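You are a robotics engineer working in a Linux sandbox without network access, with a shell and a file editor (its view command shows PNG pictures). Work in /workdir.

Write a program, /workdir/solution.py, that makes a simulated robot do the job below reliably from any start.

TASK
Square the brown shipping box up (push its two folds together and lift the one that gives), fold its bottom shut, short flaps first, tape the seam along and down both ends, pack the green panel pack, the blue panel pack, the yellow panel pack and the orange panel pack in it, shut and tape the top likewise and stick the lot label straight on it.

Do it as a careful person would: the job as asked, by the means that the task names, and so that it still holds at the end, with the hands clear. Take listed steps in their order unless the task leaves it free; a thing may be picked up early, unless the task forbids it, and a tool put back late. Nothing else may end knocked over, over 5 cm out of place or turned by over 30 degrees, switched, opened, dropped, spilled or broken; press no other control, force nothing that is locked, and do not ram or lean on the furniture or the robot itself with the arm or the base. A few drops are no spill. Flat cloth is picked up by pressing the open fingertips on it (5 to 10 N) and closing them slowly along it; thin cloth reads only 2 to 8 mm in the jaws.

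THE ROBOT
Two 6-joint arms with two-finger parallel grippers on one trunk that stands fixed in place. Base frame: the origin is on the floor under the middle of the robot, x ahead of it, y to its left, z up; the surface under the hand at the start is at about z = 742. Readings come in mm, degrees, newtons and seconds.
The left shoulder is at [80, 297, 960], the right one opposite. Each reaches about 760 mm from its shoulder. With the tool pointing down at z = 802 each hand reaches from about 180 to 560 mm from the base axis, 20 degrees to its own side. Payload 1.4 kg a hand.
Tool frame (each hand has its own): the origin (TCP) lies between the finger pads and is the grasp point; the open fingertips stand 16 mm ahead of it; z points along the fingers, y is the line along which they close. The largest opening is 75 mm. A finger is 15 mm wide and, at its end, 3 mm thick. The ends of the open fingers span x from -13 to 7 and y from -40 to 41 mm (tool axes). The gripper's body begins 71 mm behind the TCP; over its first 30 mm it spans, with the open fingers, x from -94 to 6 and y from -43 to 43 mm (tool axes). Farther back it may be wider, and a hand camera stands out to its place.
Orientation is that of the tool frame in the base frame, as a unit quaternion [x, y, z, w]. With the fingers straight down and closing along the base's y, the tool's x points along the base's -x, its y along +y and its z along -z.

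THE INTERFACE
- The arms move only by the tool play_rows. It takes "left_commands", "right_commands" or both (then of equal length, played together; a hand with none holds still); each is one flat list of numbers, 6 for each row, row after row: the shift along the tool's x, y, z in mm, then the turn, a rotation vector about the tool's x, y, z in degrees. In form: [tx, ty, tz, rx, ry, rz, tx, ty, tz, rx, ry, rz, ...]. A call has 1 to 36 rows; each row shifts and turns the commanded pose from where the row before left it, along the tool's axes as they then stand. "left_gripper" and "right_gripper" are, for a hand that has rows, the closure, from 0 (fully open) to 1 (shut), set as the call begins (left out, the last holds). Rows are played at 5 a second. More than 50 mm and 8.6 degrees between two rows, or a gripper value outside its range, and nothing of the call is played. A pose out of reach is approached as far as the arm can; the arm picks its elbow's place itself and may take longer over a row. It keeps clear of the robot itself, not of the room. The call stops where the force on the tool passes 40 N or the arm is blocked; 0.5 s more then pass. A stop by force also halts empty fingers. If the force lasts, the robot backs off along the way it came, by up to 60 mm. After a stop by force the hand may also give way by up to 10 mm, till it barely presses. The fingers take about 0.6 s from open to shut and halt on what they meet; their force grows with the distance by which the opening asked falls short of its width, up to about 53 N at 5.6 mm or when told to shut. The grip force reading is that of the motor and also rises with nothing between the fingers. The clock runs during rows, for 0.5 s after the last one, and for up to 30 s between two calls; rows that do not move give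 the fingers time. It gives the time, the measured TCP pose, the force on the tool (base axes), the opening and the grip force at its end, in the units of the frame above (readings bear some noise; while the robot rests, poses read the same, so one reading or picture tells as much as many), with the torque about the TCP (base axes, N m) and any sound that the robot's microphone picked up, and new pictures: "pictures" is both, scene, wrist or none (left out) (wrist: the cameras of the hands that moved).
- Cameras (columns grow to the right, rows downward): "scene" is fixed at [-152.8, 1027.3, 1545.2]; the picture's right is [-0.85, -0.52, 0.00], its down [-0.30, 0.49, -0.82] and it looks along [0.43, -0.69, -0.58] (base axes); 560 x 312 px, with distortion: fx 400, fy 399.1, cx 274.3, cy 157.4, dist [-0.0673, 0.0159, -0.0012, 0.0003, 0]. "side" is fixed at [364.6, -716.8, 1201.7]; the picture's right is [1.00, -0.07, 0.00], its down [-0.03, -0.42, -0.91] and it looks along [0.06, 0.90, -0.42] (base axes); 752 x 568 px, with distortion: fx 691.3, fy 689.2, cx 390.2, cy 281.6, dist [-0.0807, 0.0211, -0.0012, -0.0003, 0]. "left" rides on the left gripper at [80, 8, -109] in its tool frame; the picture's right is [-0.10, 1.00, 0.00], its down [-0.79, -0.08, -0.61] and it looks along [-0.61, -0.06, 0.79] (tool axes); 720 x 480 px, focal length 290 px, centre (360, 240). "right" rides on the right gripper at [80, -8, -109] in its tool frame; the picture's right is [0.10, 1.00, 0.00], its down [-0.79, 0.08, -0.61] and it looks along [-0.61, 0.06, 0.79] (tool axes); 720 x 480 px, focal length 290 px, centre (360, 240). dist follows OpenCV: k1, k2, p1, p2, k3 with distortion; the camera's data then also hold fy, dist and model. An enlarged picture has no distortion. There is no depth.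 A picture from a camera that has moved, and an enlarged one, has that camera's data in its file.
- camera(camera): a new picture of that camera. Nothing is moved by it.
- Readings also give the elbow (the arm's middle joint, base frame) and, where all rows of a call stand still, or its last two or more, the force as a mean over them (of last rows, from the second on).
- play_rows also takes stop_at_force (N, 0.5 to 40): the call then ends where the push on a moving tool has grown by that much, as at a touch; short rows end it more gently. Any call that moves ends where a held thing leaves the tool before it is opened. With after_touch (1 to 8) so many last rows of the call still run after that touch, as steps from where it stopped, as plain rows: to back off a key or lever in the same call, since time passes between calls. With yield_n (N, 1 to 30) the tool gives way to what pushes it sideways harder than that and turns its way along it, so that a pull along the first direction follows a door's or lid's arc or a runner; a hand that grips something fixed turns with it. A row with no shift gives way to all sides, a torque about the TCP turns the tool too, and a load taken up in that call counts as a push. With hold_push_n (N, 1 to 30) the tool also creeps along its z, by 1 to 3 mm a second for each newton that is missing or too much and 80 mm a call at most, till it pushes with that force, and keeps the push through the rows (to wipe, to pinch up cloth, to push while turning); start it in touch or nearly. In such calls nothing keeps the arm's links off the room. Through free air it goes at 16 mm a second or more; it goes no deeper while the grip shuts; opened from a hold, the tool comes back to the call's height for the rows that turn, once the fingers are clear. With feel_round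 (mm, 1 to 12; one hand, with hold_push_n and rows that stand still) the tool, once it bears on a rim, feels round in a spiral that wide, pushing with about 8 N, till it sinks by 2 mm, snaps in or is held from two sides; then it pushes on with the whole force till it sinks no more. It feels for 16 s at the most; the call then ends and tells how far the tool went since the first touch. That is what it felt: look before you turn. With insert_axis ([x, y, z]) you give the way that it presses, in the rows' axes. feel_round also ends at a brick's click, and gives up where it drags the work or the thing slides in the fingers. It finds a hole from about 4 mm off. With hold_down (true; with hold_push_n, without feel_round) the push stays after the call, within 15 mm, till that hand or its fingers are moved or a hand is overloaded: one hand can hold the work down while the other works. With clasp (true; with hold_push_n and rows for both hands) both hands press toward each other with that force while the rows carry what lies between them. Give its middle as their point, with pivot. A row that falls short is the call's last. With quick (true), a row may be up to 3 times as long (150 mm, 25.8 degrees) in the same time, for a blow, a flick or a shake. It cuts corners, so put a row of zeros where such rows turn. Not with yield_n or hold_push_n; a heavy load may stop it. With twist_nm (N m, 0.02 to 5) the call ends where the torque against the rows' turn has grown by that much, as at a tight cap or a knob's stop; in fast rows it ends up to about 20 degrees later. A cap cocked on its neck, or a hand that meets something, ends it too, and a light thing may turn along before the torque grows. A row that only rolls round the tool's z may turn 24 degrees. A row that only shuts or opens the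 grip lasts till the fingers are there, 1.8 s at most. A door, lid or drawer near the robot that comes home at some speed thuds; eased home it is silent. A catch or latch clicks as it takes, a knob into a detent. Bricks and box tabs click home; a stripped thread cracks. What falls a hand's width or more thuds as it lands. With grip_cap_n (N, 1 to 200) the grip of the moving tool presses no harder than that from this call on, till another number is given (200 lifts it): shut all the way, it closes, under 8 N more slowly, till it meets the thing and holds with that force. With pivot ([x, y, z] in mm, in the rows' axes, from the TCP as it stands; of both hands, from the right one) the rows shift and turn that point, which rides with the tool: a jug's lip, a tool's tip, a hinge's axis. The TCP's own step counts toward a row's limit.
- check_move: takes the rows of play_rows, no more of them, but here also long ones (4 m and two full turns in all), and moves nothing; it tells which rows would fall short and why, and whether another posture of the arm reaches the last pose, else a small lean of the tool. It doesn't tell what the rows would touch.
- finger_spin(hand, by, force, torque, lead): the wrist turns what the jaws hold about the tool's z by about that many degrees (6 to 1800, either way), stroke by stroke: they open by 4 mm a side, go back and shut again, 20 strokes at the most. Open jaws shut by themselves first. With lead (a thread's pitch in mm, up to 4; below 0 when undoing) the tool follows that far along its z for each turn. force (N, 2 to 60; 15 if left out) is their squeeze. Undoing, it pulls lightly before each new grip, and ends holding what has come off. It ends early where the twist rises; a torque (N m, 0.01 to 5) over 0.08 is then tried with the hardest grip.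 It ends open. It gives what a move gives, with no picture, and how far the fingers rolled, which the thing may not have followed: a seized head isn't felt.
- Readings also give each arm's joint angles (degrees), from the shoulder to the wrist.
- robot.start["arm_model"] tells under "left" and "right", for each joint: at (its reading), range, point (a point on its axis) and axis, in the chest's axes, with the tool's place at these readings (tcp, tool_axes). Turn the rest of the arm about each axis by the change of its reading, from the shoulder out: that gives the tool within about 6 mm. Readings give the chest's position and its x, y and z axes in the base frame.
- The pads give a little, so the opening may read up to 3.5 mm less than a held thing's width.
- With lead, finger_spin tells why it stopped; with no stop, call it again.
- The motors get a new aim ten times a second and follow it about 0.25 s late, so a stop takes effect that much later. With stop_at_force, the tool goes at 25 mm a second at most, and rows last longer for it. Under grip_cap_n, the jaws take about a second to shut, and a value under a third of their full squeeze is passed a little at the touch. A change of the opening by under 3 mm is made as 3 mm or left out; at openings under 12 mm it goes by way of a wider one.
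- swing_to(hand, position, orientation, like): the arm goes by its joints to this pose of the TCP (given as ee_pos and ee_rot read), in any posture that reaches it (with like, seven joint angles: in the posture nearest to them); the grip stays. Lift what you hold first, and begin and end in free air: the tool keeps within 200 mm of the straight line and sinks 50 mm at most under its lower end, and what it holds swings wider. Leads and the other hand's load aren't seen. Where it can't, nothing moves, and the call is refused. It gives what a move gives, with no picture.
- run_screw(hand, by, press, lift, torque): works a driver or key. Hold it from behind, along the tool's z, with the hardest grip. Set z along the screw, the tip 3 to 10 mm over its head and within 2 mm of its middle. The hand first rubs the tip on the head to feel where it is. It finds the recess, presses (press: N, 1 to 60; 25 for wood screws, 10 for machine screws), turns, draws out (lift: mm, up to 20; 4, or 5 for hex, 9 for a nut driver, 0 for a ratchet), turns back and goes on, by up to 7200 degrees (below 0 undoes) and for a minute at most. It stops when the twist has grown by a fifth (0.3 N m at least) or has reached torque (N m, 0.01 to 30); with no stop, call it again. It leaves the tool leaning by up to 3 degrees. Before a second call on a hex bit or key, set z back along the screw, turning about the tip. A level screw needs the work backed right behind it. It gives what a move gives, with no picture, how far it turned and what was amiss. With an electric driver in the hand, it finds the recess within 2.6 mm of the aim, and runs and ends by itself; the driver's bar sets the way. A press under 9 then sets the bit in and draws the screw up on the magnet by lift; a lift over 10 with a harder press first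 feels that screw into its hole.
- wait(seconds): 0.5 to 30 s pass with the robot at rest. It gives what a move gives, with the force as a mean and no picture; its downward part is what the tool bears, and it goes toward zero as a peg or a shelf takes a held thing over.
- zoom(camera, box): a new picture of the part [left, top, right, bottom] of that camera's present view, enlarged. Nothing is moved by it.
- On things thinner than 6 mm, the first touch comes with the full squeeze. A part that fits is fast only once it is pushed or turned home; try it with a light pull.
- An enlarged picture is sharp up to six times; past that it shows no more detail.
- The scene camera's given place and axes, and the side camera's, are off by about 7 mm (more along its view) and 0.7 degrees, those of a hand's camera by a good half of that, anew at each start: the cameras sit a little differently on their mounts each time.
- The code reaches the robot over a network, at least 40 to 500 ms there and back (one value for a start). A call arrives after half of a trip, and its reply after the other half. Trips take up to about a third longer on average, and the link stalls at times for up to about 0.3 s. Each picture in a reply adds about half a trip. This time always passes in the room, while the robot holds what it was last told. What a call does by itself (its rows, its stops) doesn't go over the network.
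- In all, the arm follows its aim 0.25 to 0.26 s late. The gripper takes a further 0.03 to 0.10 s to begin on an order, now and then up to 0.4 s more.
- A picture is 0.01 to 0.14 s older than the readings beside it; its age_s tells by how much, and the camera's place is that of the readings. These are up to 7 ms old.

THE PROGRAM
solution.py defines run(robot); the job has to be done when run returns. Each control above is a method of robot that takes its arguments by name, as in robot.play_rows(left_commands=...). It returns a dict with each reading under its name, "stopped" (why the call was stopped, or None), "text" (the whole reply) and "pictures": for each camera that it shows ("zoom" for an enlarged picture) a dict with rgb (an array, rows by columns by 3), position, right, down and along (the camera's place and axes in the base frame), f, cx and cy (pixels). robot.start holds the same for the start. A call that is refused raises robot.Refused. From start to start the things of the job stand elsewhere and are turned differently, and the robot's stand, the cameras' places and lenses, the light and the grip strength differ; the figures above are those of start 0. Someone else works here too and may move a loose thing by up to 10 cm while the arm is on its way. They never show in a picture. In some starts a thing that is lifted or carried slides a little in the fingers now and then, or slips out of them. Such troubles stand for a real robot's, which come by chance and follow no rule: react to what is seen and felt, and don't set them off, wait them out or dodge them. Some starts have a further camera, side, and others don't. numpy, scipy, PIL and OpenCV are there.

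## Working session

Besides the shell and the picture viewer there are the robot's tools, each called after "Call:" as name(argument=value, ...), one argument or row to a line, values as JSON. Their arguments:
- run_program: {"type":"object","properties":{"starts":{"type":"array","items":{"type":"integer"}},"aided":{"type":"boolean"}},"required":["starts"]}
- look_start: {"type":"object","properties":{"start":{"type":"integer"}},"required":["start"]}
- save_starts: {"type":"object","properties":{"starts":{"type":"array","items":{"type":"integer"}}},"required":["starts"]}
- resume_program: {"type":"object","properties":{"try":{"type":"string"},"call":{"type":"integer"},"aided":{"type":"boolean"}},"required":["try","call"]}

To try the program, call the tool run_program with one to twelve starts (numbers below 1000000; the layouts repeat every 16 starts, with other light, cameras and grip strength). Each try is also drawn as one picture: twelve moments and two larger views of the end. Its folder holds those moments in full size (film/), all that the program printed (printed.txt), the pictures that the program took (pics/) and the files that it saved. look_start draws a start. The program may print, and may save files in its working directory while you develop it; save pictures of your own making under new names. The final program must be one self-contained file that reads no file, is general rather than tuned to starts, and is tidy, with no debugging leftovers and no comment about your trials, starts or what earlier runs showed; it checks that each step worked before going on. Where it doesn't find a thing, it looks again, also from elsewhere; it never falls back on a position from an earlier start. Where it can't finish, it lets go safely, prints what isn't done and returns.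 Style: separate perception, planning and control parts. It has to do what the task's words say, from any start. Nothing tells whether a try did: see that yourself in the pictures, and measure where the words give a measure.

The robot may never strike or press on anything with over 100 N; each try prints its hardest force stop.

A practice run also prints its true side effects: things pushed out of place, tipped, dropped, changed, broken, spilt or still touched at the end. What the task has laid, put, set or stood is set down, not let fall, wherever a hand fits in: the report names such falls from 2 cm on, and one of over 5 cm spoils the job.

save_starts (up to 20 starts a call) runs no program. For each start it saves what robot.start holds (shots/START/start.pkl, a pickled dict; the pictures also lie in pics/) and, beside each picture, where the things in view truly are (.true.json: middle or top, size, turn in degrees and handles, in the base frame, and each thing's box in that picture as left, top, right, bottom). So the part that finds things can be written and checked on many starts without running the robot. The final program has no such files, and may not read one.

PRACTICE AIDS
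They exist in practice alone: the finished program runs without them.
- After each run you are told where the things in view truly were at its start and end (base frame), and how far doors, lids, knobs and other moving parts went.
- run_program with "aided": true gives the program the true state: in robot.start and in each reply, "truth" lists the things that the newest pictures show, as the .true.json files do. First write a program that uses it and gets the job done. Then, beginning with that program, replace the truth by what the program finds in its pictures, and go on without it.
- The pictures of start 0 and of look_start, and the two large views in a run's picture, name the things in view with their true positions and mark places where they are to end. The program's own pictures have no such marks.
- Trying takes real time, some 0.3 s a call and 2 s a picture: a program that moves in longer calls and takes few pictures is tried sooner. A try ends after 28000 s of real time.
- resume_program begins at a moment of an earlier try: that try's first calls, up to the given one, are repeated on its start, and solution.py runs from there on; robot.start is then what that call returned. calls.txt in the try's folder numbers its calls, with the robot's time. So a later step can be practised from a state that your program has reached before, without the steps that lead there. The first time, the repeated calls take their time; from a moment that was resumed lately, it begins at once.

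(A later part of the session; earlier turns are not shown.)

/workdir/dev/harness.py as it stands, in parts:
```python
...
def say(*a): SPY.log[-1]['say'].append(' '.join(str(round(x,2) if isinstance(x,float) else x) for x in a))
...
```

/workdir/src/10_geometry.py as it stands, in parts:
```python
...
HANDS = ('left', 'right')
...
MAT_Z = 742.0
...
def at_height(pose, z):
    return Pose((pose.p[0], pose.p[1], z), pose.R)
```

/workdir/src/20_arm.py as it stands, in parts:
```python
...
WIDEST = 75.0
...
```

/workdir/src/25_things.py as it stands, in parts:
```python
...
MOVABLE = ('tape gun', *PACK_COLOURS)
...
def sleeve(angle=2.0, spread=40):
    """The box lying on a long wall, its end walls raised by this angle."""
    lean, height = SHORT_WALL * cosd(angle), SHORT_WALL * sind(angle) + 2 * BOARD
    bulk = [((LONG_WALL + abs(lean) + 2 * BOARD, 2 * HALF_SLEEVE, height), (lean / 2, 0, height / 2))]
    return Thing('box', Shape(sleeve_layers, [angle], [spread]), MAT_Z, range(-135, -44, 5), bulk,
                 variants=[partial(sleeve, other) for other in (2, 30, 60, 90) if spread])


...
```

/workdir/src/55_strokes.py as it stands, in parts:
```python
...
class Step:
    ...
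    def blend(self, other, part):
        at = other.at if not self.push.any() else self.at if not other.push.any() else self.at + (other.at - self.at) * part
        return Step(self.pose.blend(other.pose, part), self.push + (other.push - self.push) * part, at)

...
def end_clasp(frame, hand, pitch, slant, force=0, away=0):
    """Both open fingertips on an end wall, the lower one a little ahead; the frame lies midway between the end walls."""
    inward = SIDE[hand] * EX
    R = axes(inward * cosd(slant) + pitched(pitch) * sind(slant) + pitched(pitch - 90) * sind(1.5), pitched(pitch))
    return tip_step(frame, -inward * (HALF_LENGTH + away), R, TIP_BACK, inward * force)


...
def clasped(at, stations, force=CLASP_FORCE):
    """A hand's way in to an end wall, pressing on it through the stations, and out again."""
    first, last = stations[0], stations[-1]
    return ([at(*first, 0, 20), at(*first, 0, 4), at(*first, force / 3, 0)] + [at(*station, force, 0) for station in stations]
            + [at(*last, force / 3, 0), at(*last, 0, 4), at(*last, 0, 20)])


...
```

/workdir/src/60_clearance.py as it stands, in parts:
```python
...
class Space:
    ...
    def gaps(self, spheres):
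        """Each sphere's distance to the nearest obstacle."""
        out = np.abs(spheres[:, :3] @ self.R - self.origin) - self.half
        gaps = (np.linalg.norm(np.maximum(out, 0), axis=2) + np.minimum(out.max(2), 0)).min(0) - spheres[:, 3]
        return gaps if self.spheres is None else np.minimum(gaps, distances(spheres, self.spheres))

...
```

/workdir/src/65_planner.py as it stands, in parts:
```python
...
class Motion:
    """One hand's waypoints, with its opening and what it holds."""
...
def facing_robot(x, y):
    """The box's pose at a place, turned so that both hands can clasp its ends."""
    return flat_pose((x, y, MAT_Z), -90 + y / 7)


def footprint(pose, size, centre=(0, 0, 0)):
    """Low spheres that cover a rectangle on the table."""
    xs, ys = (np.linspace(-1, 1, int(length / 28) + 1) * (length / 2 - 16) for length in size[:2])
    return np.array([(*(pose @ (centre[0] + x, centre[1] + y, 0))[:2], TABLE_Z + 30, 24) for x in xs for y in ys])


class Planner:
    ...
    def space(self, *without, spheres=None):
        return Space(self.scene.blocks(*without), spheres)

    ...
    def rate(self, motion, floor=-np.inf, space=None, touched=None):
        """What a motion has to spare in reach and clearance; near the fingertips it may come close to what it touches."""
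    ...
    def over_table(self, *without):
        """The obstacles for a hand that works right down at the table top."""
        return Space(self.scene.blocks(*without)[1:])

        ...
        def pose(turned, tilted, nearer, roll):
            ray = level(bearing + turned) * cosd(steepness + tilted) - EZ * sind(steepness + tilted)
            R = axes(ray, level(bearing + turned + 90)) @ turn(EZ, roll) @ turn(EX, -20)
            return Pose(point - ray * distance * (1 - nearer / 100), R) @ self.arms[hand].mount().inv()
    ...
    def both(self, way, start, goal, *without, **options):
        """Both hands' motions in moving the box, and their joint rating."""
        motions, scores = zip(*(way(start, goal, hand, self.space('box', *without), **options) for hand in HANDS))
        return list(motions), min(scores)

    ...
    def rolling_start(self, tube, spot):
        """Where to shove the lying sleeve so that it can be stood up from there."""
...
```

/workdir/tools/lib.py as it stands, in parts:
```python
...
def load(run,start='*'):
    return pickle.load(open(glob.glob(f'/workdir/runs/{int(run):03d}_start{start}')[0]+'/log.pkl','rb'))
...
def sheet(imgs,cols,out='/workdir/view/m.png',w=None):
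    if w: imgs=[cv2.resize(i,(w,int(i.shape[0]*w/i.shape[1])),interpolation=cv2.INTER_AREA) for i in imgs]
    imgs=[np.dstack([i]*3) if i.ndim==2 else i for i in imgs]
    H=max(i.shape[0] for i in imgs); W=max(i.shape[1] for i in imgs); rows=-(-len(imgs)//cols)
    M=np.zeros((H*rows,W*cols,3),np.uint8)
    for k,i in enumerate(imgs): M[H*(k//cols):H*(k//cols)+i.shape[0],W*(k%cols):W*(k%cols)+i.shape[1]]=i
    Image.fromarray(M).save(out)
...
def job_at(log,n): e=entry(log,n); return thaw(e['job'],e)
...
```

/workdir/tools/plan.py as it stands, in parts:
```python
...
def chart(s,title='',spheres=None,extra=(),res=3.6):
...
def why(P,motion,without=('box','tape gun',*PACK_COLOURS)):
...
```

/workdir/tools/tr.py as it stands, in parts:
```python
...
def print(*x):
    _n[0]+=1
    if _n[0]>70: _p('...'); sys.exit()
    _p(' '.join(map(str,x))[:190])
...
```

```bash
cd /workdir && cat src/55_strokes.py
```

```text
# ======================================================================================
# Planning: where the fingers go for each piece of work
# ======================================================================================

FINGERTIP, TIP_FRONT, TIP_MIDDLE, TIP_BACK = vec(0, 0, 16), vec(5, 0, 16), vec(-3, 0, 16), vec(-8, 0, 16)
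TAPING_YAW = -48.0
CLASP_FORCE = 6.0
HOOK_OPENING, LABEL_OPENING, FLAP_OPENING = 32.0, 34.0, {'left': 30.0, 'right': 0.0}
WORK_GRIP = Pose((45, 0, 0), turn(EZ, 180) @ DOWN)      # the tool in the gun's frame
CARRY_GRIPS = [Pose((15, 0, 0), turn(EY, -tilt) @ DOWN) for tilt in (0, 12, 25)]
UPRIGHT, ANY_TILT = (0,), (0, 12, -12, 25, -25, 40, -40)
TAB_DEPTH = 43.0
PACK_SLOTS = ((-3, 30, 0), (-3, -30, 0), (-16, 30, 1), (-16, -30, 1))       # x, y and layer in the box


class Step:
    """A true tool pose, with the force that a point of the tool is to exert there."""

    def __init__(self, pose, push=(0, 0, 0), at=FINGERTIP):
        self.pose, self.push, self.at = pose, np.array(push, float), np.array(at, float)

    def blend(self, other, part):
        at = other.at if not self.push.any() else self.at if not other.push.any() else self.at + (other.at - self.at) * part
        return Step(self.pose.blend(other.pose, part), self.push + (other.push - self.push) * part, at)

    def moved(self, shift):
        return Step(self.pose.moved(shift), self.push, self.at)

    def forces(self, load=None):
        """The outside forces on the tool, each as (point in the tool frame, force)."""
        return [(self.at, -self.push)] * bool(self.push.any()) + ([(load.centre, -EZ * load.thing.weight)] if load else [])


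def as_step(goal):
    return goal if isinstance(goal, Step) else Step(goal)


class Load:
    """A thing in a hand; `grip` is the tool's pose in the thing's frame."""

    def __init__(self, thing, grip):
        self.thing, self.grip = thing, grip
        self.centre, self.spheres = grip.inv() @ thing.centre, placed_spheres(grip.inv(), thing.spheres)


def lean(toward, angle, x):
    """The tool pointing down, its tip leaning by this angle toward a level direction."""
    return axes(-EZ * cosd(angle) + unit(toward) * sind(angle), x)


def tip_step(frame, point, R, at=FINGERTIP, push=(0, 0, 0)):
    """A point of the tool at a place, with an attitude and a push, all given in a thing's frame."""
    return Step(frame @ Pose(np.asarray(point, float) - R @ at, R), frame.R @ push, at)


def touch(point, normal, R, force=0, away=0, drag=(0, 0, 0)):
    """The shut fingertips pressing on a surface along its inward normal, or standing off from it."""
    lead = (cuboid((16, 5, 0)) @ (normal @ R)).max()
    return tip_step(Pose(), point - normal * (away + lead), R, TIP_MIDDLE, normal * force + drag)


def attitudes(toward, leans=(50, 35, 20), sways=(0, 20, -20, 35, -35, 50, -50)):
    """Attitudes of a tool that points down and leans toward a level direction."""
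    return [axes(-EZ + toward * np.tan(np.radians(a)) + np.cross(EZ, toward) * np.tan(np.radians(b)), turn(EZ, spin) @ -toward)
            for a in leans for b in sways for spin in (0, 45, -45, 90, -90, 135, -135, 180)]


def dragging_path(flat, goal, hand, force=8):
    """One hand's part in drawing the flat box over the table, with a fingertip on top that is steep enough to take it along."""
    def at(part, force=0, away=0, drag=(0, 0, 0)):
        spot = flat.blend(goal, part) @ point
        return touch(spot, -EZ, lean(outward(hand, spot), 12, -outward(hand, spot)), force, away, drag)
    point = (-50, -25, 9) if hand == 'left' else (170, -25, 11)
    way = goal @ point - flat @ point
    drag = way / (np.linalg.norm(way) + 10) * force * .45
    return [at(0, 0, 40), at(0), at(0, force)] + [at(part, force, 0, drag) for part in (0, .5, 1)] + [at(1, force), at(1), at(1, 0, 40)]


def fold_stop(flat, force=0, away=0, height=1.5, slant=30, down=0):
    """The left fingertip behind the left fold."""
    return tip_step(flat, (-LONG_WALL / 2 - 3 - away, 0, height), lean(EX, slant, -EY), TIP_MIDDLE, (force, 0, -down))


def fold_lift(flat, angle, push=(0, 0, 0), radius=SHORT_WALL + 3):
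    """The right fingertip at the right fold, whose end wall is raised by this angle."""
    point = (LONG_WALL / 2 + radius * cosd(angle), 0, BOARD + radius * sind(angle))
    return tip_step(flat, point, lean(-EX, 20 + min(angle, 90) / 4.5, -EY), TIP_MIDDLE, push)


def fold_pinch(flat, angle, force, away=0):
    """Both fingertips pushing the folds toward each other."""
    return {'left': fold_stop(flat, force, away, down=1), 'right': fold_lift(flat, angle, -EX * force, SHORT_WALL + 3 + away)}


def fold_hook(flat, angle, push=(0, 0, 0), away=0):
    """The right fingers astride the right fold: one fingertip on the upper wall, the other finger round the fold."""
    slant = 25 + min(angle, 90) / 9
    depth = HOOK_OPENING * sind(slant)
    x = LONG_WALL / 2 + SHORT_WALL * cosd(angle) + 2 - (depth - 4) * np.tan(np.radians(min(slant, 90 - angle)))
    point = vec(x - HOOK_OPENING / 2 * cosd(slant) + away, 0, 2 * BOARD + SHORT_WALL * sind(angle) - depth / 2)
    return tip_step(flat, point, lean(-EX, slant, -EY), TIP_MIDDLE, push)


def fold_raising(flat, angle, right=fold_hook, extra=0):
    """Both hands squeezing the sleeve along its diagonal, so that it opens to this angle without tipping."""
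    part, push = np.clip((angle - 30) / 40, 0, 1), turn(EY, -angle) @ (-6.5, 0, 3)
    return {'left': fold_stop(flat, extra - 1 - push[0], 3 * part, 1.5 + 6 * part, 30 + 15 * part), 'right': right(flat, angle, push)}


def together(stations):
    return {hand: [station[hand] for station in stations] for hand in HANDS}


def squaring_strokes(flat, shift, start=15):
    """Both hands' ways that raise the parted right fold, shift the sleeve and bend it past square."""
    shifted, halfway = flat @ Pose(EX * shift), max(start, 80)
    slant = np.interp(start, (30, 70), (30, 45))
    return {
        'ready': {'left': [fold_stop(flat, 0, 12, z, slant) for z in (30, 2)],
                  'right': [fold_hook(flat, start, away=10).moved(EZ * z) for z in (30, 1)]},
        'hook': {'left': [fold_stop(flat, 2, 0, 2, slant, 1)], 'right': [fold_hook(flat, start, -2 * EX)]},
        'raise': together([fold_raising(flat, a) for a in np.linspace(min(start + 8, halfway), halfway, 11)]),
        'shift': together([fold_raising(at, halfway, extra=2.5 * (shift > 0)) for at in (flat, shifted)]),
        'pass': {'left': [fold_raising(shifted, min(a, 95))['left'] for a in range(90, 106, 5)],
                 'right': [fold_raising(shifted, a)['right'] for a in range(90, 106, 5)] + [fold_hook(shifted, 108, (-.5, 0, -9))]},
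        'leave': {'left': [fold_stop(shifted, 0, 25, 15, 45), fold_stop(shifted, 0, 130, 130, 45)]},
        'bend': {'right': [fold_hook(shifted, a, (0, 0, -8)) for a in range(111, 136, 4)] + [fold_hook(shifted, 137, (-1, 0, -12))]},
        'ease': {'right': [fold_hook(shifted, a, away=(135 - a) / 6).moved(EZ * (135 - a) / 6) for a in range(135, 89, -5)]
                          + [fold_hook(shifted, 90, away=15).moved(EZ * 40)]}}


def pitched(angle):
    """The direction across a box that lies this far from straight up, toward its far side."""
    return EY * sind(angle) + EZ * cosd(angle)


def end_clasp(frame, hand, pitch, slant, force=0, away=0):
    """Both open fingertips on an end wall, the lower one a little ahead; the frame lies midway between the end walls."""
    inward = SIDE[hand] * EX
    R = axes(inward * cosd(slant) + pitched(pitch) * sind(slant) + pitched(pitch - 90) * sind(1.5), pitched(pitch))
    return tip_step(frame, -inward * (HALF_LENGTH + away), R, TIP_BACK, inward * force)


def end_pin(frame, hand, pitch, spin, force=0, away=0):
    """The shut fingertips on an end wall, nearly square to it, so that they hold it by friction."""
    inward = SIDE[hand] * EX
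    R = axes(inward * cosd(15) + pitched(pitch) * sind(15), pitched(spin))
    return touch(frame @ (-inward * HALF_LENGTH), frame.R @ inward, frame.R @ R, force, away)


def clasped(at, stations, force=CLASP_FORCE):
    """A hand's way in to an end wall, pressing on it through the stations, and out again."""
    first, last = stations[0], stations[-1]
    return ([at(*first, 0, 20), at(*first, 0, 4), at(*first, force / 3, 0)] + [at(*station, force, 0) for station in stations]
            + [at(*last, force / 3, 0), at(*last, 0, 4), at(*last, 0, 20)])


def rolling_path(tube, spot, hand, pitch):
    """One hand's part in tipping the lying sleeve away from the robot, onto its top flaps at the work spot."""
    def at(angle, lift, force, away):
        middle = at_height(tube.blend(spot, angle / 90), MAT_Z + (HALF_SLEEVE - 1) * sind(angle) + HALF_WIDTH * cosd(angle) + lift)
        return end_clasp(middle @ Pose(26 * pitched(angle - 38)), hand, pitch + angle, 14, force, away)
    return clasped(at, [(0, 0)] + [(angle, 15) for angle in range(0, 91, 15)] + [(90, 5), (90, 1)])


def flipping_path(box, spot, hand, first_pitch, last_pitch, spin):
    """One hand's part in turning the upturned box over about its long axis, onto the work spot."""
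    def at(angle, z, force, away):
        pitch = first_pitch + (last_pitch - first_pitch) * angle / 180
        return end_pin(at_height(box.blend(spot, angle / 180), MAT_Z + z), hand, pitch, spin + .97 * angle, force, away)
    return clasped(at, [(0, 95), (0, 118)] + [(angle, 152) for angle in range(24, 145, 24)] + [(180, 110), (180, 92), (180, 85)], 11)


def shoving_path(box, spot, hand, pitch, spin):
    """One hand's part in sliding the standing box over the table."""
    def at(part, force, away):
        return end_pin(at_height(box.blend(spot, part), min(box.p[2] - 17, MAT_Z + 95)), hand, pitch, spin, force, away)
    return clasped(at, [(0,), (.5,), (1,)], 8)


def aligning_path(tube, goal, hand, pitch):
    """One hand's part in shoving and turning the lying sleeve by its end walls."""
    def at(part, force, away):
        return end_clasp(at_height(tube.blend(goal, part), MAT_Z + 95), hand, pitch, 35, force, away)
    return clasped(at, [(0,), (.5,), (1,)], 3)


def short_flap(box, hand, angle, radius=45, force=0, tilt=None, aside=0):
    """A fingertip on the short flap at its own end of the box, which is folded in by this angle."""
    inward = SIDE[hand] * EX
    normal = inward * cosd(angle) - EZ * sind(angle)
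    tilt = np.interp(angle, (0, 90, 130, 165), (55, 35, 22, 10)) if tilt is None else tilt
    point = -inward * SHORT_HINGE + (0, aside, -4) + radius * (EZ * cosd(angle) + inward * sind(angle)) - 2 * normal
    return tip_step(box, point, lean(inward, tilt, -inward), TIP_FRONT, force * normal)


def long_flap(box, hand, angle, force=0, radius=None, aside=9):
    """The right fingertips on the near long flap or one left finger pad on the far one, which is folded in by this angle."""
    along, inward, opening = SIDE[hand] * EX, -SIDE[hand] * EY, FLAP_OPENING[hand]
    normal = inward * cosd(angle) - EZ * sind(angle)
    radius = radius or np.interp(angle, (40, 90), (67, 61) if opening else (54, 48))
    tilt = np.interp(radius, (67, 90), (42, 58)) if opening else 62
    point = -inward * LONG_HINGE - along * aside + radius * (EZ * cosd(angle) + inward * sind(angle)) - normal * 3
    return tip_step(box, point, lean(along, tilt, -along), TIP_FRONT + EY * (opening / 2 or -3), force * normal)


def wall_push(box, hand, way, ends, R, force=0, away=0):
    """A fingertip beside a corner, on an end wall or a long wall, where it turns the box this way round."""
    side = SIDE[hand]
    point, normal = ((-HALF_LENGTH, -55 * way, 0), EX) if ends else ((-80, HALF_WIDTH * way, 0), -way * EY)
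    return touch(box @ (side * vec(*point) - EZ * 25), box.R @ normal * side, R, force, away)


def seam_hold(box, height=0, force=0):
    """The left fingertips astride the seam, holding both long flaps down."""
    return tip_step(box, (-60, 0, 2 + height), lean(EX, 30, -EX), FINGERTIP, -EZ * force)


def roller_step(box, grip, x, z, swing, push=(0, 0, 0)):
    """The gun nose down over the seam with its roller's axis here, the nose swung ahead by this angle."""
    nose, back = -EZ * cosd(swing) - EX * sind(swing), EX * cosd(swing) - EZ * sind(swing)
    return tip_step(box, (x, 0, z), axes(np.cross(nose, back), nose) @ grip.R, grip.inv() @ GUN_ROLLER, push)


def taping_strokes(box, grip):
    """The gun's way up the right end wall, along the seam, down the left end wall, through the cut and off."""
    at = partial(roller_step, box, grip)
    wall, right, left, down = HALF_LENGTH + 12, (-5.5, 0, 0), (5.2, 0, 0), (0, 0, -6.5)
    return {
        'ready': [at(wall + 25, -TAB_DEPTH, 10)],
        'up': [at(wall, -TAB_DEPTH, 10)] + [at(wall, -TAB_DEPTH, 10, right)] * 3 + [at(wall, -12, 10, right), at(wall, -12, 10)],
        'over': [at(wall + 1, 12, 10), at(114, 23, 10), at(94, 19, 10)] + [at(94, 16, 10, down)] * 3 + [at(45, 16, 5, down)],
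        'along': [at(0, 14, -5, down), at(-30, 14, -12, down), at(-60, 14, -20, down), at(-101, 14, -38, down), at(-101, 14, -38)],
        'down': [at(-118, 16, -44), at(-wall - 3, 6, -48), at(-wall, -12, -48)] + [at(-wall, -12, -48, left)] * 3
                + [at(-wall, -TAB_DEPTH, -48, left)] * 2,
        'cut': [at(-wall, -TAB_DEPTH, -36, (4, 0, 0))] * 2 + [at(-wall, -TAB_DEPTH, -36), at(-wall - 25, 5 - TAB_DEPTH, -36)],
        'off': [at(-wall - 25, 50, -36)]}


def pack_grips(thing, hand, tilts):
    """Ways to hold a pack across its width, as tool poses in its frame; a tilt takes the fingers farther out or in."""
    out = outward(hand, thing.pose.p) @ thing.pose.R
    return [Pose((way * 4, 0, -4), axes(np.clip(out * np.tan(np.radians(tilt)), (-1, -.2, 0), (1, .2, 0)) - EZ, way * EX))
            for tilt in tilts for way in (1, -1)]


def nudging_path(thing, way, distance, R):
    """The shut fingertips' way down behind a pack and along one of its axes with it, pushing low so that it does not tip."""
    size = vec(*thing.bulk[0][0])
    point, normal = thing.pose @ (-way * size / 2 + EZ * (14 - size[2])), thing.pose.R @ way
    start, end = touch(point, normal, R, 0, 7), touch(point + normal * distance, normal, R, 0, 7)
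    return [start.moved(EZ * 45), start, touch(point + normal * distance, normal, R, .7), end, end.moved(EZ * 45)]


def withdrawn(tool, height):
    """A tool pose raised in the plane of its fingers, so that they keep off what lies between them."""
    return tool.moved(height * (EZ - tool.R[:, 1] * tool.R[2, 1]))


def packing_path(box, hand, load, slot, tilt, apex):
    """The tool's way in between the upright flaps and down till the pack stands in its slot, leaning to an apex over the box's middle."""
    def holding(R, x, y, z):
        corners = (load.grip.inv() @ cuboid(*load.thing.bulk[0])) @ (box.R @ R).T
        return at_height(Pose(box @ (x, y, 0) - corners.mean(0), box.R @ R), z - corners[:, 2].min())
    (x, y, floor), inward, rim = slot, SIDE[hand] * EX, box.p[2]
    entering, upright = lean(inward + EY * .6, tilt, -inward), axes((x, y, -apex), -inward)
    return [holding(entering, x / 2, y * .7, rim + FLAP + 8), holding(Pose(R=upright).blend(Pose(R=entering), .25).R, x, y * .9, rim - 20),
            holding(upright, x, y, max(rim - 55, floor + 10)), holding(upright, x, y, floor + 8), holding(upright, x, y, floor - 3)]


def label_grip(bearing, way, tilt=0):
    """The tool in the label's frame, pinching its free end from this bearing."""
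    toward = level(90 - bearing)
    z = toward * cosd(tilt) - EZ * sind(tilt)
    return Pose(LABEL_PINCH - EX * .4 * bearing - z * 8, axes(z, way * np.cross(EZ, toward)))


def backed(tool, distance, up=0):
    """A tool pose drawn back on the level."""
    return tool.moved(EZ * up - unit(tool.R[:, 2] * (1, 1, 0)) * distance)


def peeling_path(label, grip):
    """The tool's way to the label's free end, and off the feeder with it."""
    pinch = label @ grip
    return [backed(pinch, 30), pinch] + [pinch.moved(label.R @ way) for way in ((0, -15, 20), (0, -25, 45), (0, -25, 75))]


def label_lowering(place, pitch):
    """The pitched label's poses as its far edge comes down on its place and its pinched end follows on an arc."""
    edge, reach = LABEL_SIZE[1] / 2, LABEL_SIZE[1] / 2 - LABEL_PINCH[1]
    return [place @ Pose((0, edge - reach * cosd(angle), reach * sind(angle) + above), turn(EX, -pitch)) @ Pose(-LABEL_PINCH)
            for angle, above in [(pitch + 5, 15)] + [(angle, 0) for angle in np.linspace(pitch + 5, 3.5, 4)]]


def label_dab(place, R, y):
    """The right fingertips pressing once on the label's middle line."""
    return [touch(place @ (0, y, 0), -EZ, R, *press) for press in ((0, 20), (0, 0), (7, 0), (7, 0), (0, 0), (0, 12))]
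```

```bash
cd /workdir && python3 tools/tr.py 83 103 133 186 -t box | cut -c1-250 | head -50; cat tools/plan.py | head -50
```

```text
133 276s square>see_box>watch_box    box(409,-100,744)y-103 t0 w87 B-0/-0/0/-0 T0/-0/0/0
       see box [407.5 -99.6 741.9] -102.7 [87.5] share 0.87 doubt 0.48 | STEP 2 stand it bottom up
137 279s stand_up>see_box>watch_box    
       see box [407.7 -99.6 741.9] -102.8 [87.5] share 0.86 doubt 0.49
       need turn the sleeve 1.12
       need grip the green panel pack 20.0
140 285s move_pack>take_pack>take    
       see green [315.  170.4 780.6] 103.0 [] share 1.0 doubt 1.18
149 298s take_pack>take>check_load    
       load True [ 7.  -0.3 -4.1]
150 300s move_pack>take_pack>take L   
       need put the green panel pack aside 20.0
153 303s move_pack>set_down>check_load    
       load True [ 6.9 -0.3 -4.6]
160 311s make_room>move_pack>set_down    
       see green [319.2 240.4 780.4] 122.1 [] share 1.0 doubt 1.12
165 320s move_box>perform>confirm_box    
       conf [ 404.1 -100.5  745.5] -102.4 [86.9] share 0.93 doubt 0.66
166 325s stand_up>move_box>perform LR   box(414,-98,744)y-104 t0 w81 B-0/1/0/-0 T0/-0/0/0
170 333s stand_up>see_box>watch_box    
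       see box [411.9 -97.2 742.1] -103.5 [80.5] share 0.87 doubt 0.55 | PRINT Trying again: there is no room or reach to stand the box up.
175 339s stand_up>see_box>watch_box    
       see box [412.8 -97.2 741.9] -103.3 [80.5] share 0.87 doubt 0.45 | need turn the sleeve 1.21
179 347s move_box>perform>confirm_box    
       conf [409.4 -98.2 745.1] -102.9 [80.7] share 0.93 doubt 0.58
180 353s stand_up>move_box>perform LR   box(423,-100,744)y-104 t0 w80 B-0/1/0/-0 T0/-0/0/0
184 360s stand_up>see_box>watch_box    
       see box [421.8 -98.6 742.1] -103.5 [79.2] share 0.89 doubt 0.48 | PRINT Trying again: there is no room or reach to stand the box up.
exec(open('/workdir/tools/lib.py').read())
LAY=pickle.load(open('/workdir/tools/layouts.pkl','rb'))
def planner(k):
    l=LAY[k]; s=Scene(); p,R,half=l['card']; s.fixed=FURNITURE+[Block(Pose(p,R),2*half)]; s.table=l['table']
    for n,(p,y) in l['seen'].items(): s[n].pose=flat_pose(p,y)
    return Planner(arms_of(l['errors']),s)
def chart(s,title='',spheres=None,extra=(),res=3.6):
    im=np.full((int(720/res),int(1440/res),3),255,np.uint8); px=lambda P:np.round(np.column_stack([640-np.asarray(P)[:,1],800-np.asarray(P)[:,0]])/res).astype(np.int32)
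    cv2.fillConvexPoly(im,px(s.table),(205,235,215))
    for x in range(100,800,100): im[px([(x,0)])[0,1],::4]=120
    for y in range(-700,601,100): im[::4,px([(0,y)])[0,0]]=120 if y else 0
    for x in spheres if spheres is not None else (): cv2.circle(im,tuple(px([x])[0].tolist()),int(x[3]/res),(255,150,255),1)
    c=s.fixed[2]; cv2.polylines(im,[px(c.pose@np.array([(-28,-235,-165),(-28,235,-165)]))],False,(0,0,0),2)
    for n,t in s.items():
        for b in t.blocks() if t.pose else (): cv2.fillConvexPoly(im,cv2.convexHull(px(b.corners())),{'box':MC['card'],'tape gun':(255,0,0),'lot label':(90,90,90),**MC}[n])
    for b in extra: cv2.polylines(im,[cv2.convexHull(px(b.corners()))],True,(0,0,255),1)
    cv2.putText(im,str(title),(3,15),0,.5,(0,0,0)); return im
def why(P,motion,without=('box','tape gun',*PACK_COLOURS)):
    r=P.rate(motion); worst=(r,'reach')
    obs={'table':P.scene.fixed[:1],'trunk':P.scene.fixed[1:2],'card':P.scene.fixed[2:3],**{n:t.blocks() for n,t in P.scene.items() if n not in without and t.pose}}
    for k,st in enumerate(motion.steps):
        sp=P.spheres(motion,st)
        for n,b in obs.items():
            g=Space(b).gaps(sp); i=g.argmin(); part='fing' if i<38 else 'body' if i<53 else 'cam' if i<59 else 'load' if i<len(sp)-17 else 'wrist' if i<len(sp)-13 else 'arm'
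            worst=min(worst,(g[i],'%s/%s@%d'%(n.split()[-1],part,k)))
    return worst
SPOTS={k:{a:(Pose(*b) if isinstance(b,tuple) else b) for a,b in v.items()} for i in '01' for k,v in pickle.load(open('/workdir/tools/spots%s.pkl'%i,'rb')).items()}
```

```bash
cd /workdir && python3 - <<'E'
exec(open('tools/plan.py').read())
log=load(83,103); job=job_at(log,170); P=job.plan
print('spot',job.spot.p,job.spot.yaw,'card',P.scene.fixed[2].pose.p,P.scene.fixed[2].pose.yaw)
tube=P.scene['box'].pose
for x in (380,400,425,450):
    for y in (30,0,-30,-60,-90,-120,-150):
        g=facing_robot(x,y); ms,sc=P.both(P.roll,g,job.spot,*MOVABLE)
        lying=footprint(g,*sleeve(90).bulk[0])
        print(x,y,round(sc,1),[(round(a,1),b) for a,b in (why(P,m) for m in ms)],'lying',round(P.over_table('box',*MOVABLE).gaps(lying).min()+15,1),'align',round(P.both(P.align,tube,g,*MOVABLE)[1],1))
sheet([chart(P.scene,res=2),np.array(Image.open(sorted(glob.glob('runs/083_start103/film/*'))[-1]).convert('RGB'))],2)
E
```

```text
spot [380.  20. 742.] -87.14285714285714 card [ 773.6 -112.   867. ] -11.0
380 30 4.3 [(np.float64(4.3), 'reach'), (20.0, 'reach')] lying 5.8 align 1.2
380 0 11.3 [(np.float64(11.3), 'reach'), (np.float64(13.5), 'reach')] lying 42.8 align 1.2
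380 -30 -6.4 [(np.float64(-6.4), 'label/cam@4'), (np.float64(5.1), 'reach')] lying 80.7 align 1.2
380 -60 -14.4 [(np.float64(-14.4), 'label/cam@4'), (np.float64(-6.6), 'reach')] lying 79.5 align 1.2
380 -90 -14.6 [(np.float64(-13.0), 'label/cam@0'), (np.float64(-14.6), 'reach')] lying 73.9 align 1.2
380 -120 -67.2 [(np.float64(-5.3), 'label/cam@0'), (np.float64(-67.2), 'reach')] lying 69.1 align 1.2
380 -150 -78.8 [(20.0, 'reach'), (np.float64(-78.8), 'reach')] lying 65.1 align 1.2
400 30 18.0 [(np.float64(18.0), 'reach'), (20.0, 'reach')] lying 8.4 align 1.2
400 0 5.3 [(np.float64(5.3), 'label/cam@1'), (20.0, 'reach')] lying 42.8 align 1.2
400 -30 -17.2 [(np.float64(-17.2), 'label/cam@2'), (np.float64(18.8), 'reach')] lying 79.6 align 1.0
400 -60 -20.2 [(np.float64(-20.2), 'label/cam@0'), (np.float64(6.5), 'reach')] lying 99.2 align 0.5
400 -90 -16.4 [(np.float64(-16.4), 'label/cam@0'), (np.float64(-2.8), 'reach')] lying 93.7 align 0.9
400 -120 -8.3 [(np.float64(0.3), 'label/cam@0'), (np.float64(-8.3), 'reach')] lying 88.8 align 1.2
400 -150 -74.3 [(20.0, 'reach'), (np.float64(-74.3), 'reach')] lying 84.7 align 1.2
425 30 9.8 [(np.float64(9.8), 'label/cam@2'), (20.0, 'reach')] lying 10.3 align 1.1
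425 0 -19.1 [(np.float64(-19.1), 'label/cam@1'), (20.0, 'reach')] lying 42.8 align 0.7
425 -30 -19.6 [(np.float64(-19.6), 'reach'), (20.0, 'reach')] lying 77.8 align 0.9
425 -60 -17.9 [(np.float64(-17.9), 'label/cam@0'), (20.0, 'reach')] lying 110.0 align 0.9
425 -90 -10.5 [(np.float64(-10.5), 'label/cam@0'), (np.float64(12.8), 'reach')] lying 116.5 align 1.2
425 -120 5.0 [(np.float64(10.0), 'label/cam@0'), (np.float64(5.0), 'reach')] lying 104.5 align 1.2
425 -150 0.3 [(20.0, 'reach'), (np.float64(0.3), 'reach')] lying 93.1 align 1.2
450 30 -0.6 [(np.float64(-0.6), 'label/cam@2'), (20.0, 'reach')] lying 12.2 align 0.7
450 0 -17.6 [(np.float64(-17.6), 'reach'), (20.0, 'reach')] lying 42.8 align 0.9
450 -30 -18.0 [(np.float64(-18.0), 'label/cam@0'), (20.0, 'reach')] lying 76.0 align 0.9
450 -60 -12.1 [(np.float64(-12.1), 'label/cam@0'), (20.0, 'reach')] lying 97.4 align 1.2
450 -90 -10.1 [(np.float64(-10.1), 'label/cam@0'), (20.0, 'reach')] lying 92.8 align 1.2
450 -120 14.4 [(np.float64(14.4), 'label/cam@0'), (20.0, 'reach')] lying 80.9 align 1.2
450 -150 13.2 [(20.0, 'reach'), (np.float64(13.2), 'reach')] lying 69.9 align 1.2
```

View /workdir/view/m.png

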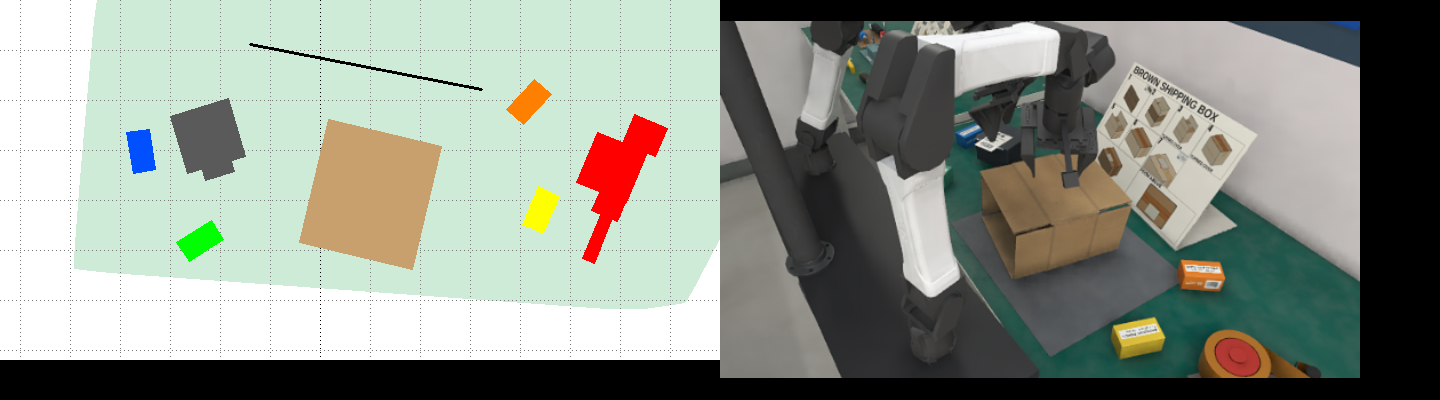

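```bash
cd /workdir && sed -n 1,60p tools/tr.py; cat tools/dryall.sh; ls tools
```

```text
#!/usr/bin/env python3
# tr.py RUN START [from [to]] [-a] [-t name,name]: trace of a run (RUN 0 = dry); default only calls with news
import sys,glob,pickle,numpy as np
a=[x for x in sys.argv[1:]]; allc='-a' in a; names=[]
if '-t' in a: i=a.index('-t'); names=a[i+1].split(','); del a[i:i+2]
hands='-h' in a
a=[x for x in a if x[0]!='-']
d=glob.glob(('/tmp/dry' if int(a[0])==0 else '/workdir/runs')+f'/{int(a[0]):03d}_start{a[1]}')[0]; L=pickle.load(open(d+'/log.pkl','rb'))
def num(x,end=0):
    if x[0]!='@': return int(x)
    return next((e['n'] for e in L if any(s.startswith(f'STEP {int(x[1:])+end} ') for s in e['say'])),9999)
lo=num(a[2]) if len(a)>2 else 0; hi=num(a[3],1) if len(a)>3 else 9999
def box(T):
    if 'box' not in T: return ''
    g=lambda n:'%.0f'%T['box '+n]['now'] if 'box '+n in T else '?'
    b=T['box']; o='box(%.0f,%.0f,%.0f)y%.0f t%.0f'%(*b['centre'],b['yaw'],b['tilt'])
    if 'box back wall' in T and b['tilt']>45: o='mid(%.0f,%.0f,%.0f)y%.0f t%.0f'%(*(np.add(b['centre'],T['box back wall']['centre'])/2),b['yaw'],b['tilt'])
    return o+' w'+g('right wall')+' B'+'/'.join(g(s+' bottom flap') for s in('left','right','front','back'))+' T'+'/'.join(g(s+' top flap') for s in('left','right','front','back'))
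def thing(T,n): return ' '.join('%s(%.0f,%.0f,%.0f)y%.0f t%.0f'%(n,*(t.get('handles') or [t['centre']])[0],t['yaw'],t['tilt']) for k,t in T.items() if n in k and 'yaw' in t and 'centre' in t)
last=None
_p=print; _n=[0]
def print(*x):
    _n[0]+=1
    if _n[0]>70: _p('...'); sys.exit()
    _p(' '.join(map(str,x))[:190])
for e in L:
    if not lo<=e['n']<=hi: continue
    st=' '.join(box(e['truth']) if n=='box' else thing(e['truth'],n) for n in names or ['box'])
    snd=[f'{k}:{str(v)[:70]}' for k,v in e.items() if 'sound' in k or 'reach' in k or k=='stopped' and v]
    say=[s for s in e['say'] if allc or not s.startswith('need look')]
    if allc or st!=last or snd or say or e.get('cpu',0)>8:
        h=' '.join('%s%s F%s w%s'%(k[0],np.round(e[k+'_ee_pos']).astype(int).tolist(),np.round(e[k+'_force']).astype(int).tolist(),e[k+'_width']) for k in('left','right') if k+'_commands' in e['args']).replace(', ',',') if hands else ''
        print(e['n'],'%.0fs'%e.get('time',0),'>'.join(e['where'][-3:]),''.join(k[0].upper() for k in e['args'] if 'commands' in k),'cpu%.0f'%e['cpu'] if e.get('cpu',0)>2 else '',h,st if st!=last else '',*snd)
        if say: print('      ',' | '.join(s.replace('overshoot ','ov ') for s in say)) if len(say)<3 else [print('      ',s) for s in say]
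    last=st
#!/bin/bash
# dry-run layouts in two processes
L=${@:-0 1 2 3 4 5 6 7 8 9 10 11 12 13 14 15}
echo $L | tr ' ' '\n' | OMP_NUM_THREADS=1 OPENBLAS_NUM_THREADS=1 xargs -P2 -I{} sh -c 'python3 /workdir/tools/dry.py {} > /tmp/dry_{}.txt 2>&1'
for k in $L; do cat /tmp/dry_$k.txt | cut -c1-150 | awk '{k=$0; sub(/^\[[0-9]+\]/,"",k); if(!(k in s)){s[k]=1; print}}' | grep -v "persist:\|^\[[0-9]*\] \['" | tail -9; done
anchor.py
boxtest.py
displaced.pkl
displaced.py
dry.py
dry_patch.py
dryall.sh
fitkin.py
fitkin2.py
freeing.py
guns.py
jumps.py
kin.py
lab.py
last.sh
layouts.pkl
layouts.py
lf.py
lib.py
montage.py
ortho.py
packtest.py
packviews.py
plan.py
rolls.py
sfm.py
slips.py
spots0.pkl
spots1.pkl
sq.py
sq2.py
sub.py
surveys.py
tp.py
tr.py
uplay.py
ws.py
```

```bash
cd /workdir && cat dev/harness.py; cat tools/dry_patch.py
```

```text
# ---------------------------------------------------------------- development harness
import pickle, time, traceback, io, sys, zlib
np.set_printoptions(precision=1, suppress=True, linewidth=200)
class _P(pickle.Pickler):
    def persistent_id(s,o):
        if isinstance(o,Spy): return '<robot>'
        if isinstance(o,dict) and 'left_ee_pos' in o: return '<reading>'
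        if isinstance(o,View): return '<view>'
        n=getattr(o,'__name__',None) if callable(o) else None
        return n if n and globals().get(n) is o else None
def freeze(o):
    f=io.BytesIO(); _P(f).dump(o); return zlib.compress(f.getvalue())
def thaw(b,spy=None,reading=None):
    class U(pickle.Unpickler):
        def persistent_load(s,n): return spy if n=='<robot>' else reading if n=='<reading>' else None if n=='<view>' else globals()[n]
    return U(io.BytesIO(zlib.decompress(b))).load()
class Spy:
    def __init__(s,robot):
        s.r=robot; s.start=robot.start; s.Refused=robot.Refused; s.n=0; s.log=[]; s.truth={}; s.cpu=time.process_time(); s.job=None
        if RESUME: s.n=RESUME['n']; s.truth=RESUME['truth']
        s.note(robot.start,'start',{})
    def note(s,r,what,kw):
        for t in r.get('truth') or []:
            k=t['name'].replace('brown shipping ','')
            if s.truth.get(k)!=t: s.truth[k]=t
        e={k:v for k,v in {**(s.job.rig.reading if s.job and what in('camera','zoom') else {}),**r}.items() if k not in('truth','pictures','text','arm_model') and 'chest' not in k}
        f=sys._getframe(); where=[]
        while f:
            if f.f_globals is globals() and f.f_code.co_name not in("note","call","f","run",'persist','play','follow','move','sweep','<lambda>','w','<module>','<listcomp>'): where.append(f.f_code.co_name)
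            f=f.f_back
        e.update(n=s.n,what=what,truth=dict(s.truth),fresh=[t['name'].replace('brown shipping ','') for t in r.get('truth') or []],args={k:(len(v)//6 if 'commands' in k else v) for k,v in kw.items()},where=where[::-1],say=[],views=[])
        s.log.append(e)
    def snap(s):
        if s.job: s.log[-1].update(job=freeze(s.job),step=s.step)
    def __getattr__(s,name):
        def f(**kw):
            cpu=time.process_time()-s.cpu
            if 'job' not in s.log[-1]: s.snap()
            r=getattr(s.r,name)(**kw); s.n+=1; s.note(r,name,kw); s.log[-1]['cpu']=cpu; s.cpu=time.process_time()
            return r
        return f
def say(*a): SPY.log[-1]['say'].append(' '.join(str(round(x,2) if isinstance(x,float) else x) for x in a))
def _tap(owner,name,after):
    old=owner[name] if isinstance(owner,dict) else getattr(owner,name)
    def w(*a,**k):
        r=old(*a,**k); after(r,*a,**k); return r
    owner.__setitem__(name,w) if isinstance(owner,dict) else setattr(owner,name,w)
def _keep(r,v,picture,arm,q,opening,torques=0,screens=()):
    if type(SPY.r).__name__=='Mock': return
    jpg=cv2.imencode('.jpg',v.rgb,[cv2.IMWRITE_JPEG_QUALITY,93,cv2.IMWRITE_JPEG_SAMPLING_FACTOR,cv2.IMWRITE_JPEG_SAMPLING_FACTOR_444])[1]
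    SPY.log[-1]['views'].append(dict(picture=dict(picture,rgb=jpg),hand=arm.hand,q=q,opening=opening,torques=torques,screens=np.float32(screens)))
def _print(*a): say('PRINT',*a); sys.stdout.write('[%d] %s\n'%(SPY.n,' '.join(map(str,a))[:130]))
def run(robot):
    global SPY, print
    SPY=spy=Spy(robot); print=_print
    _tap(View,'__init__',_keep)
    if robot.start.get('truth'): _tap(Rig,'look',lambda r,*a:spy.step and spy.camera(camera='scene'))
    _tap(globals(),'recognise',lambda r,t,*a,**k:say('see',t.name,*((r[1].pose.p,round(r[1].pose.yaw,1),r[1].joints,'share',float(r[1].share),'doubt',float(r[1].doubt)) if r else('NOT FOUND',))))
    _tap(globals(),'fit_shape',lambda r,*a,**k:sys._getframe(2).f_code.co_name.startswith(('confirm','check')) and say('conf',r.pose.p,round(r.pose.yaw,1),r.joints,'share',float(r.share),'doubt',float(r.doubt)))
    _tap(globals(),'need',lambda r,c,score,what,*a:say('need',what,float(score)))
    _tap(Rig,'overshoot',lambda r,g,h:say('overshoot',h,float(r)))
    _tap(Worker,'check_load',lambda r,w,h:say('load',r,w.rig.loads[h].grip.p))
    job=thaw(RESUME['job'],spy,dict(RESUME['read'],text='')) if RESUME else Job(spy)
    job.rig.last=dict.fromkeys(HANDS); spy.job=job; steps=job.steps(); spy.step=FIRST if FIRST is not None else RESUME['step'] if RESUME else 0
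    try:
        if 'main' in globals(): return main(job)
        while spy.step<min(len(steps),LAST+1):
            say('STEP',spy.step,steps[spy.step][0]); spy.snap()
            job.persist(steps[spy.step][1]); spy.step+=1
        spy.snap()
        print('reached step',spy.step,'t',job.rig.reading['time'])
    except Exception as e:
        say(traceback.format_exc()[-1500:] if not isinstance(e,Failure) else '')
        print('EXC step',spy.step,repr(e)[:100]); print([f'{f.name}:{f.lineno}' for f in traceback.extract_tb(e.__traceback__)][-5:])
        if type(robot).__name__=='Mock' and not isinstance(e,Failure): raise
    finally:
        if 'job' not in spy.log[-1]: spy.snap()
        pickle.dump(spy.log,open('log.pkl','wb'))
moved_to=lambda *a:None
shows_pack=lambda *a:True
flattened_label=lambda l,v,e:e
tape_contrasts=lambda *a:np.full(11,.15)
```

```bash
cd /workdir && cat > tools/grepsay.py <<'E'
#!/usr/bin/env python3
# grepsay.py FIRST_RUN regex: matching notes of each try, one line a try
import sys,glob,pickle,re,os
first=int(sys.argv[1]); pat=re.compile(sys.argv[2])
for d in sorted(glob.glob('/workdir/runs/*_start*')):
    r,s=os.path.basename(d).split('_start')
    if int(r)<first or not os.path.exists(d+'/log.pkl'): continue
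    c=d+'/say.pkl'
    if not os.path.exists(c): pickle.dump([(e['n'],x) for e in pickle.load(open(d+'/log.pkl','rb')) for x in e['say']],open(c,'wb'))
    hits=['%d:%s'%(n,(m.group(1) if m.groups() else x)[:70]) for n,x in pickle.load(open(c,'rb')) for m in [pat.search(x)] if m]
    if hits: print(r,s,'L%d'%(int(s.split('_')[0])%16),' | '.join(hits)[:int(sys.argv[3]) if len(sys.argv)>3 else 200])
E
chmod +x tools/grepsay.py; tools/grepsay.py 72 'need (turn the sleeve.*|stand the box up.*)' 140; du -sh runs; df -h . | tail -1
```

```text
072 64 L0 136:stand the box up 11.6
072 71 L7 151:turn the sleeve 4.31 | 211:stand the box up 6.84
072 75 L11 126:stand the box up 12.45
072 78 L14 113:stand the box up 20.0
073 67 L3 94:turn the sleeve 4.35 | 103:stand the box up 0.06
073 69 L5 106:stand the box up 14.27
073 72 L8 103:stand the box up 8.23
073 79 L15 93:stand the box up 18.62 | 102:stand the box up 20.0 | 111:stand the box up 20.0
073 80 L0 93:stand the box up 16.77
073 94 L14 111:stand the box up 12.0
075 81 L1 128:stand the box up 20.0
075 82 L2 183:stand the box up 3.14
075 84 L4 101:stand the box up 6.2 | 121:stand the box up 7.03 | 131:stand the box up 6.78 | 141:stand the box up 6.93 | 151:stand the box up 6.59 | 1
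075 86 L6 121:turn the sleeve 20.0 | 130:stand the box up 5.05
075 89 L9 188:stand the box up 8.97
075 90 L10 229:stand the box up 14.76 | 238:stand the box up 14.25 | 247:stand the box up 14.25 | 256:stand the box up 14.25 | 265:stand the box up 14.
075 92 L12 94:stand the box up 20.0 | 103:stand the box up 20.0
075 93 L13 122:stand the box up 7.66
079 84 L4 117:turn the sleeve 5.05 | 160:turn the sleeve 5.03 | 200:turn the sleeve 5.05 | 241:stand the box up 8.37 | 246:stand the box up 7.75 | 251
081 84 L4 117:turn the sleeve 5.15 | 188:stand the box up 6.03 | 197:stand the box up 5.16 | 206:stand the box up 5.49
083 100 L4 116:stand the box up 10.98
083 101 L5 108:stand the box up 20.0
083 103 L7 137:turn the sleeve 1.12 | 175:turn the sleeve 1.21 | 189:turn the sleeve 1.39 | 203:turn the sleeve 1.74 | 217:turn the sleeve 2.0 | 231:tu
083 104 L8 109:stand the box up 16.63
083 106 L10 116:stand the box up 14.39
083 108 L12 135:stand the box up 20.0
083 109 L13 97:stand the box up 14.4
083 110 L14 168:stand the box up 19.44
083 111 L15 93:stand the box up 13.77
083 96 L0 129:stand the box up 18.16
083 98 L2 168:stand the box up 3.1
083 99 L3 114:stand the box up 5.06
9.5G	runs
/dev/vda        252G   13G   69G  16% /
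```

```bash
cd /workdir && python3 - <<'E'
exec(open('tools/plan.py').read())
def carry(tube, goal, hand, pitch, slant):
    def at(part, force, away):
        return end_clasp(at_height(tube.blend(goal, part), MAT_Z + 95), hand, pitch, slant, force, away)
    return clasped(at, [(0,), (.5,), (1,)], 6 if slant<20 else 3)
for r,s,n in ((72,71,151),(73,67,94),(75,86,121),(79,84,117),(81,84,117),(83,103,137)):
    log=load(r,s); job=job_at(log,n); P=job.plan; tube=P.scene['box'].pose
    g=P.rolling_start(tube,job.spot)
    after=[x for e in log if e['n']>n for x in e['say'] if x.startswith('see box')][0]
    print(r,s,'tube',tube.p,round(tube.yaw),'spot',job.spot.p,'roll',[(round(a,1),b) for a,b in (why(P,m) for m in P.both(P.roll,tube,job.spot,*MOVABLE)[0])],'goal',g.p,round(g.yaw),after[:60])
    sp=P.space('box',*MOVABLE)
    for slant in (14,18,35):
        print('   ',slant,[(h,[int(P.rate(Motion(h,carry(tube,g,h,p,slant),WIDEST),space=sp)) for p in range(80,221,15)]) for h in HANDS])
E
```

```text
72 71 tube [436.3 -95.3 742. ] -100 spot [380.  20. 742.] roll [(np.float64(-11.4), 'reach'), (np.float64(-4.6), 'trunk/arm@0')] goal [ 425. -120.  742.] -107 see box [ 432.6 -107.4  741.4] -103.9 [87.3] share 0.85 doub
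    14 [('left', [-81, -37, -17, -30, -34, -40, -35, -21, -21, -54]), ('right', [-231, -151, -74, -4, -4, -4, -4, -4, -4, -4])]
    18 [('left', [-85, -40, -14, -24, -33, -38, -35, -24, -26, -55]), ('right', [-221, -157, -83, -4, -4, -4, -4, -4, -4, -4])]
    35 [('left', [-107, -58, -3, -3, -3, -3, -3, -3, -3, -61]), ('right', [-240, -201, -123, -20, -4, -4, -4, -4, -4, -4])]
73 67 tube [410.9 -79.  742. ] -101 spot [395. -55. 742.] roll [(np.float64(-12.2), 'label/cam@0'), (np.float64(-4.9), 'trunk/arm@0')] goal [400. -90. 742.] -103 see box [409.7 -82.3 740.1] -101.4 [87.3] share 0.86 doubt 0
    14 [('left', [-112, -62, -8, -5, -14, -17, -21, -25, -29, -33]), ('right', [-246, -168, -93, -4, -4, -4, -4, -4, -4, -4])]
    18 [('left', [-115, -65, -9, -15, -19, -22, -25, -28, -32, -30]), ('right', [-236, -175, -103, -5, -4, -4, -4, -4, -4, -4])]
    35 [('left', [-137, -86, -16, -4, -4, -4, -4, -4, -4, -4]), ('right', [-256, -223, -149, -28, -6, -4, -4, -4, -4, -4])]
75 86 tube [401.5  -2.7 742. ] -88 spot [395. -40. 742.] roll [(np.float64(1.6), 'reach'), (20.0, 'reach')] goal [400.   0. 742.] -90 see box [401.    1.4 740.8] -88.2 [87.2] share 0.93 doubt 0.
    14 [('left', [-161, -117, -67, -8, 20, 20, 20, 20, 20, 20]), ('right', [-180, -122, -65, 3, 20, 20, 20, 20, 20, 20])]
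    18 [('left', [-166, -123, -69, -4, 20, 20, 20, 20, 20, 20]), ('right', [-179, -128, -67, 6, 20, 20, 20, 20, 20, 20])]
    35 [('left', [-193, -153, -82, 7, 20, 20, 20, 20, 20, 20]), ('right', [-204, -160, -83, 6, 20, 20, 20, 20, 20, 20])]
79 84 tube [431.5 -65.4 742. ] -96 spot [395. -40. 742.] roll [(np.float64(-0.2), 'label/cam@0'), (20.0, 'reach')] goal [425. -90. 742.] -103 see box [431.5 -65.3 739.9] -96.3 [86.6] share 0.9 doubt 0.6
    14 [('left', [-98, -55, -8, 0, 0, 0, 0, 0, 0, 0]), ('right', [-213, -147, -79, 3, 20, 20, 20, 20, 20, 20])]
    18 [('left', [-103, -59, -8, -3, -3, -3, -3, -3, -3, -4]), ('right', [-210, -152, -86, 0, 20, 20, 20, 20, 20, 20])]
    35 [('left', [-126, -79, -12, 2, 3, 4, 5, 6, 7, -57]), ('right', [-232, -194, -118, -13, 7, 20, 20, 20, 20, 20])]
81 84 tube [431.6 -65.6 742. ] -96 spot [395. -40. 742.] roll [(np.float64(-0.0), 'label/cam@0'), (20.0, 'reach')] goal [425. -90. 742.] -103 see box [430.2 -69.8 740.1] -99.2 [79.4] share 0.84 doubt 0.
    14 [('left', [-98, -55, -8, 0, 0, 0, 0, 0, 0, 0]), ('right', [-213, -147, -79, 3, 20, 20, 20, 20, 20, 20])]
    18 [('left', [-103, -59, -8, -3, -3, -3, -3, -3, -3, -4]), ('right', [-210, -152, -86, 0, 20, 20, 20, 20, 20, 20])]
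    35 [('left', [-126, -79, -12, 2, 3, 4, 5, 6, 7, -57]), ('right', [-232, -194, -118, -13, 7, 20, 20, 20, 20, 20])]
83 103 tube [407.7 -99.6 742. ] -103 spot [380.  20. 742.] roll [(np.float64(-16.2), 'label/cam@0'), (np.float64(6.6), 'reach')] goal [ 425. -120.  742.] -107 see box [411.9 -97.2 742.1] -103.5 [80.5] share 0.87 doubt 0
    14 [('left', [-92, -45, -17, -26, -31, -30, -17, -17, -21, -53]), ('right', [-248, -154, -76, 15, 20, 20, 20, 20, 20, 20])]
    18 [('left', [-96, -49, -14, -24, -33, -28, -17, -19, -25, -54]), ('right', [-229, -158, -85, 7, 20, 20, 20, 20, 20, 20])]
    35 [('left', [-118, -68, -1, -1, 0, 0, 1, 2, 4, -60]), ('right', [-242, -203, -127, -20, 2, 20, 20, 20, 20, 20])]
```

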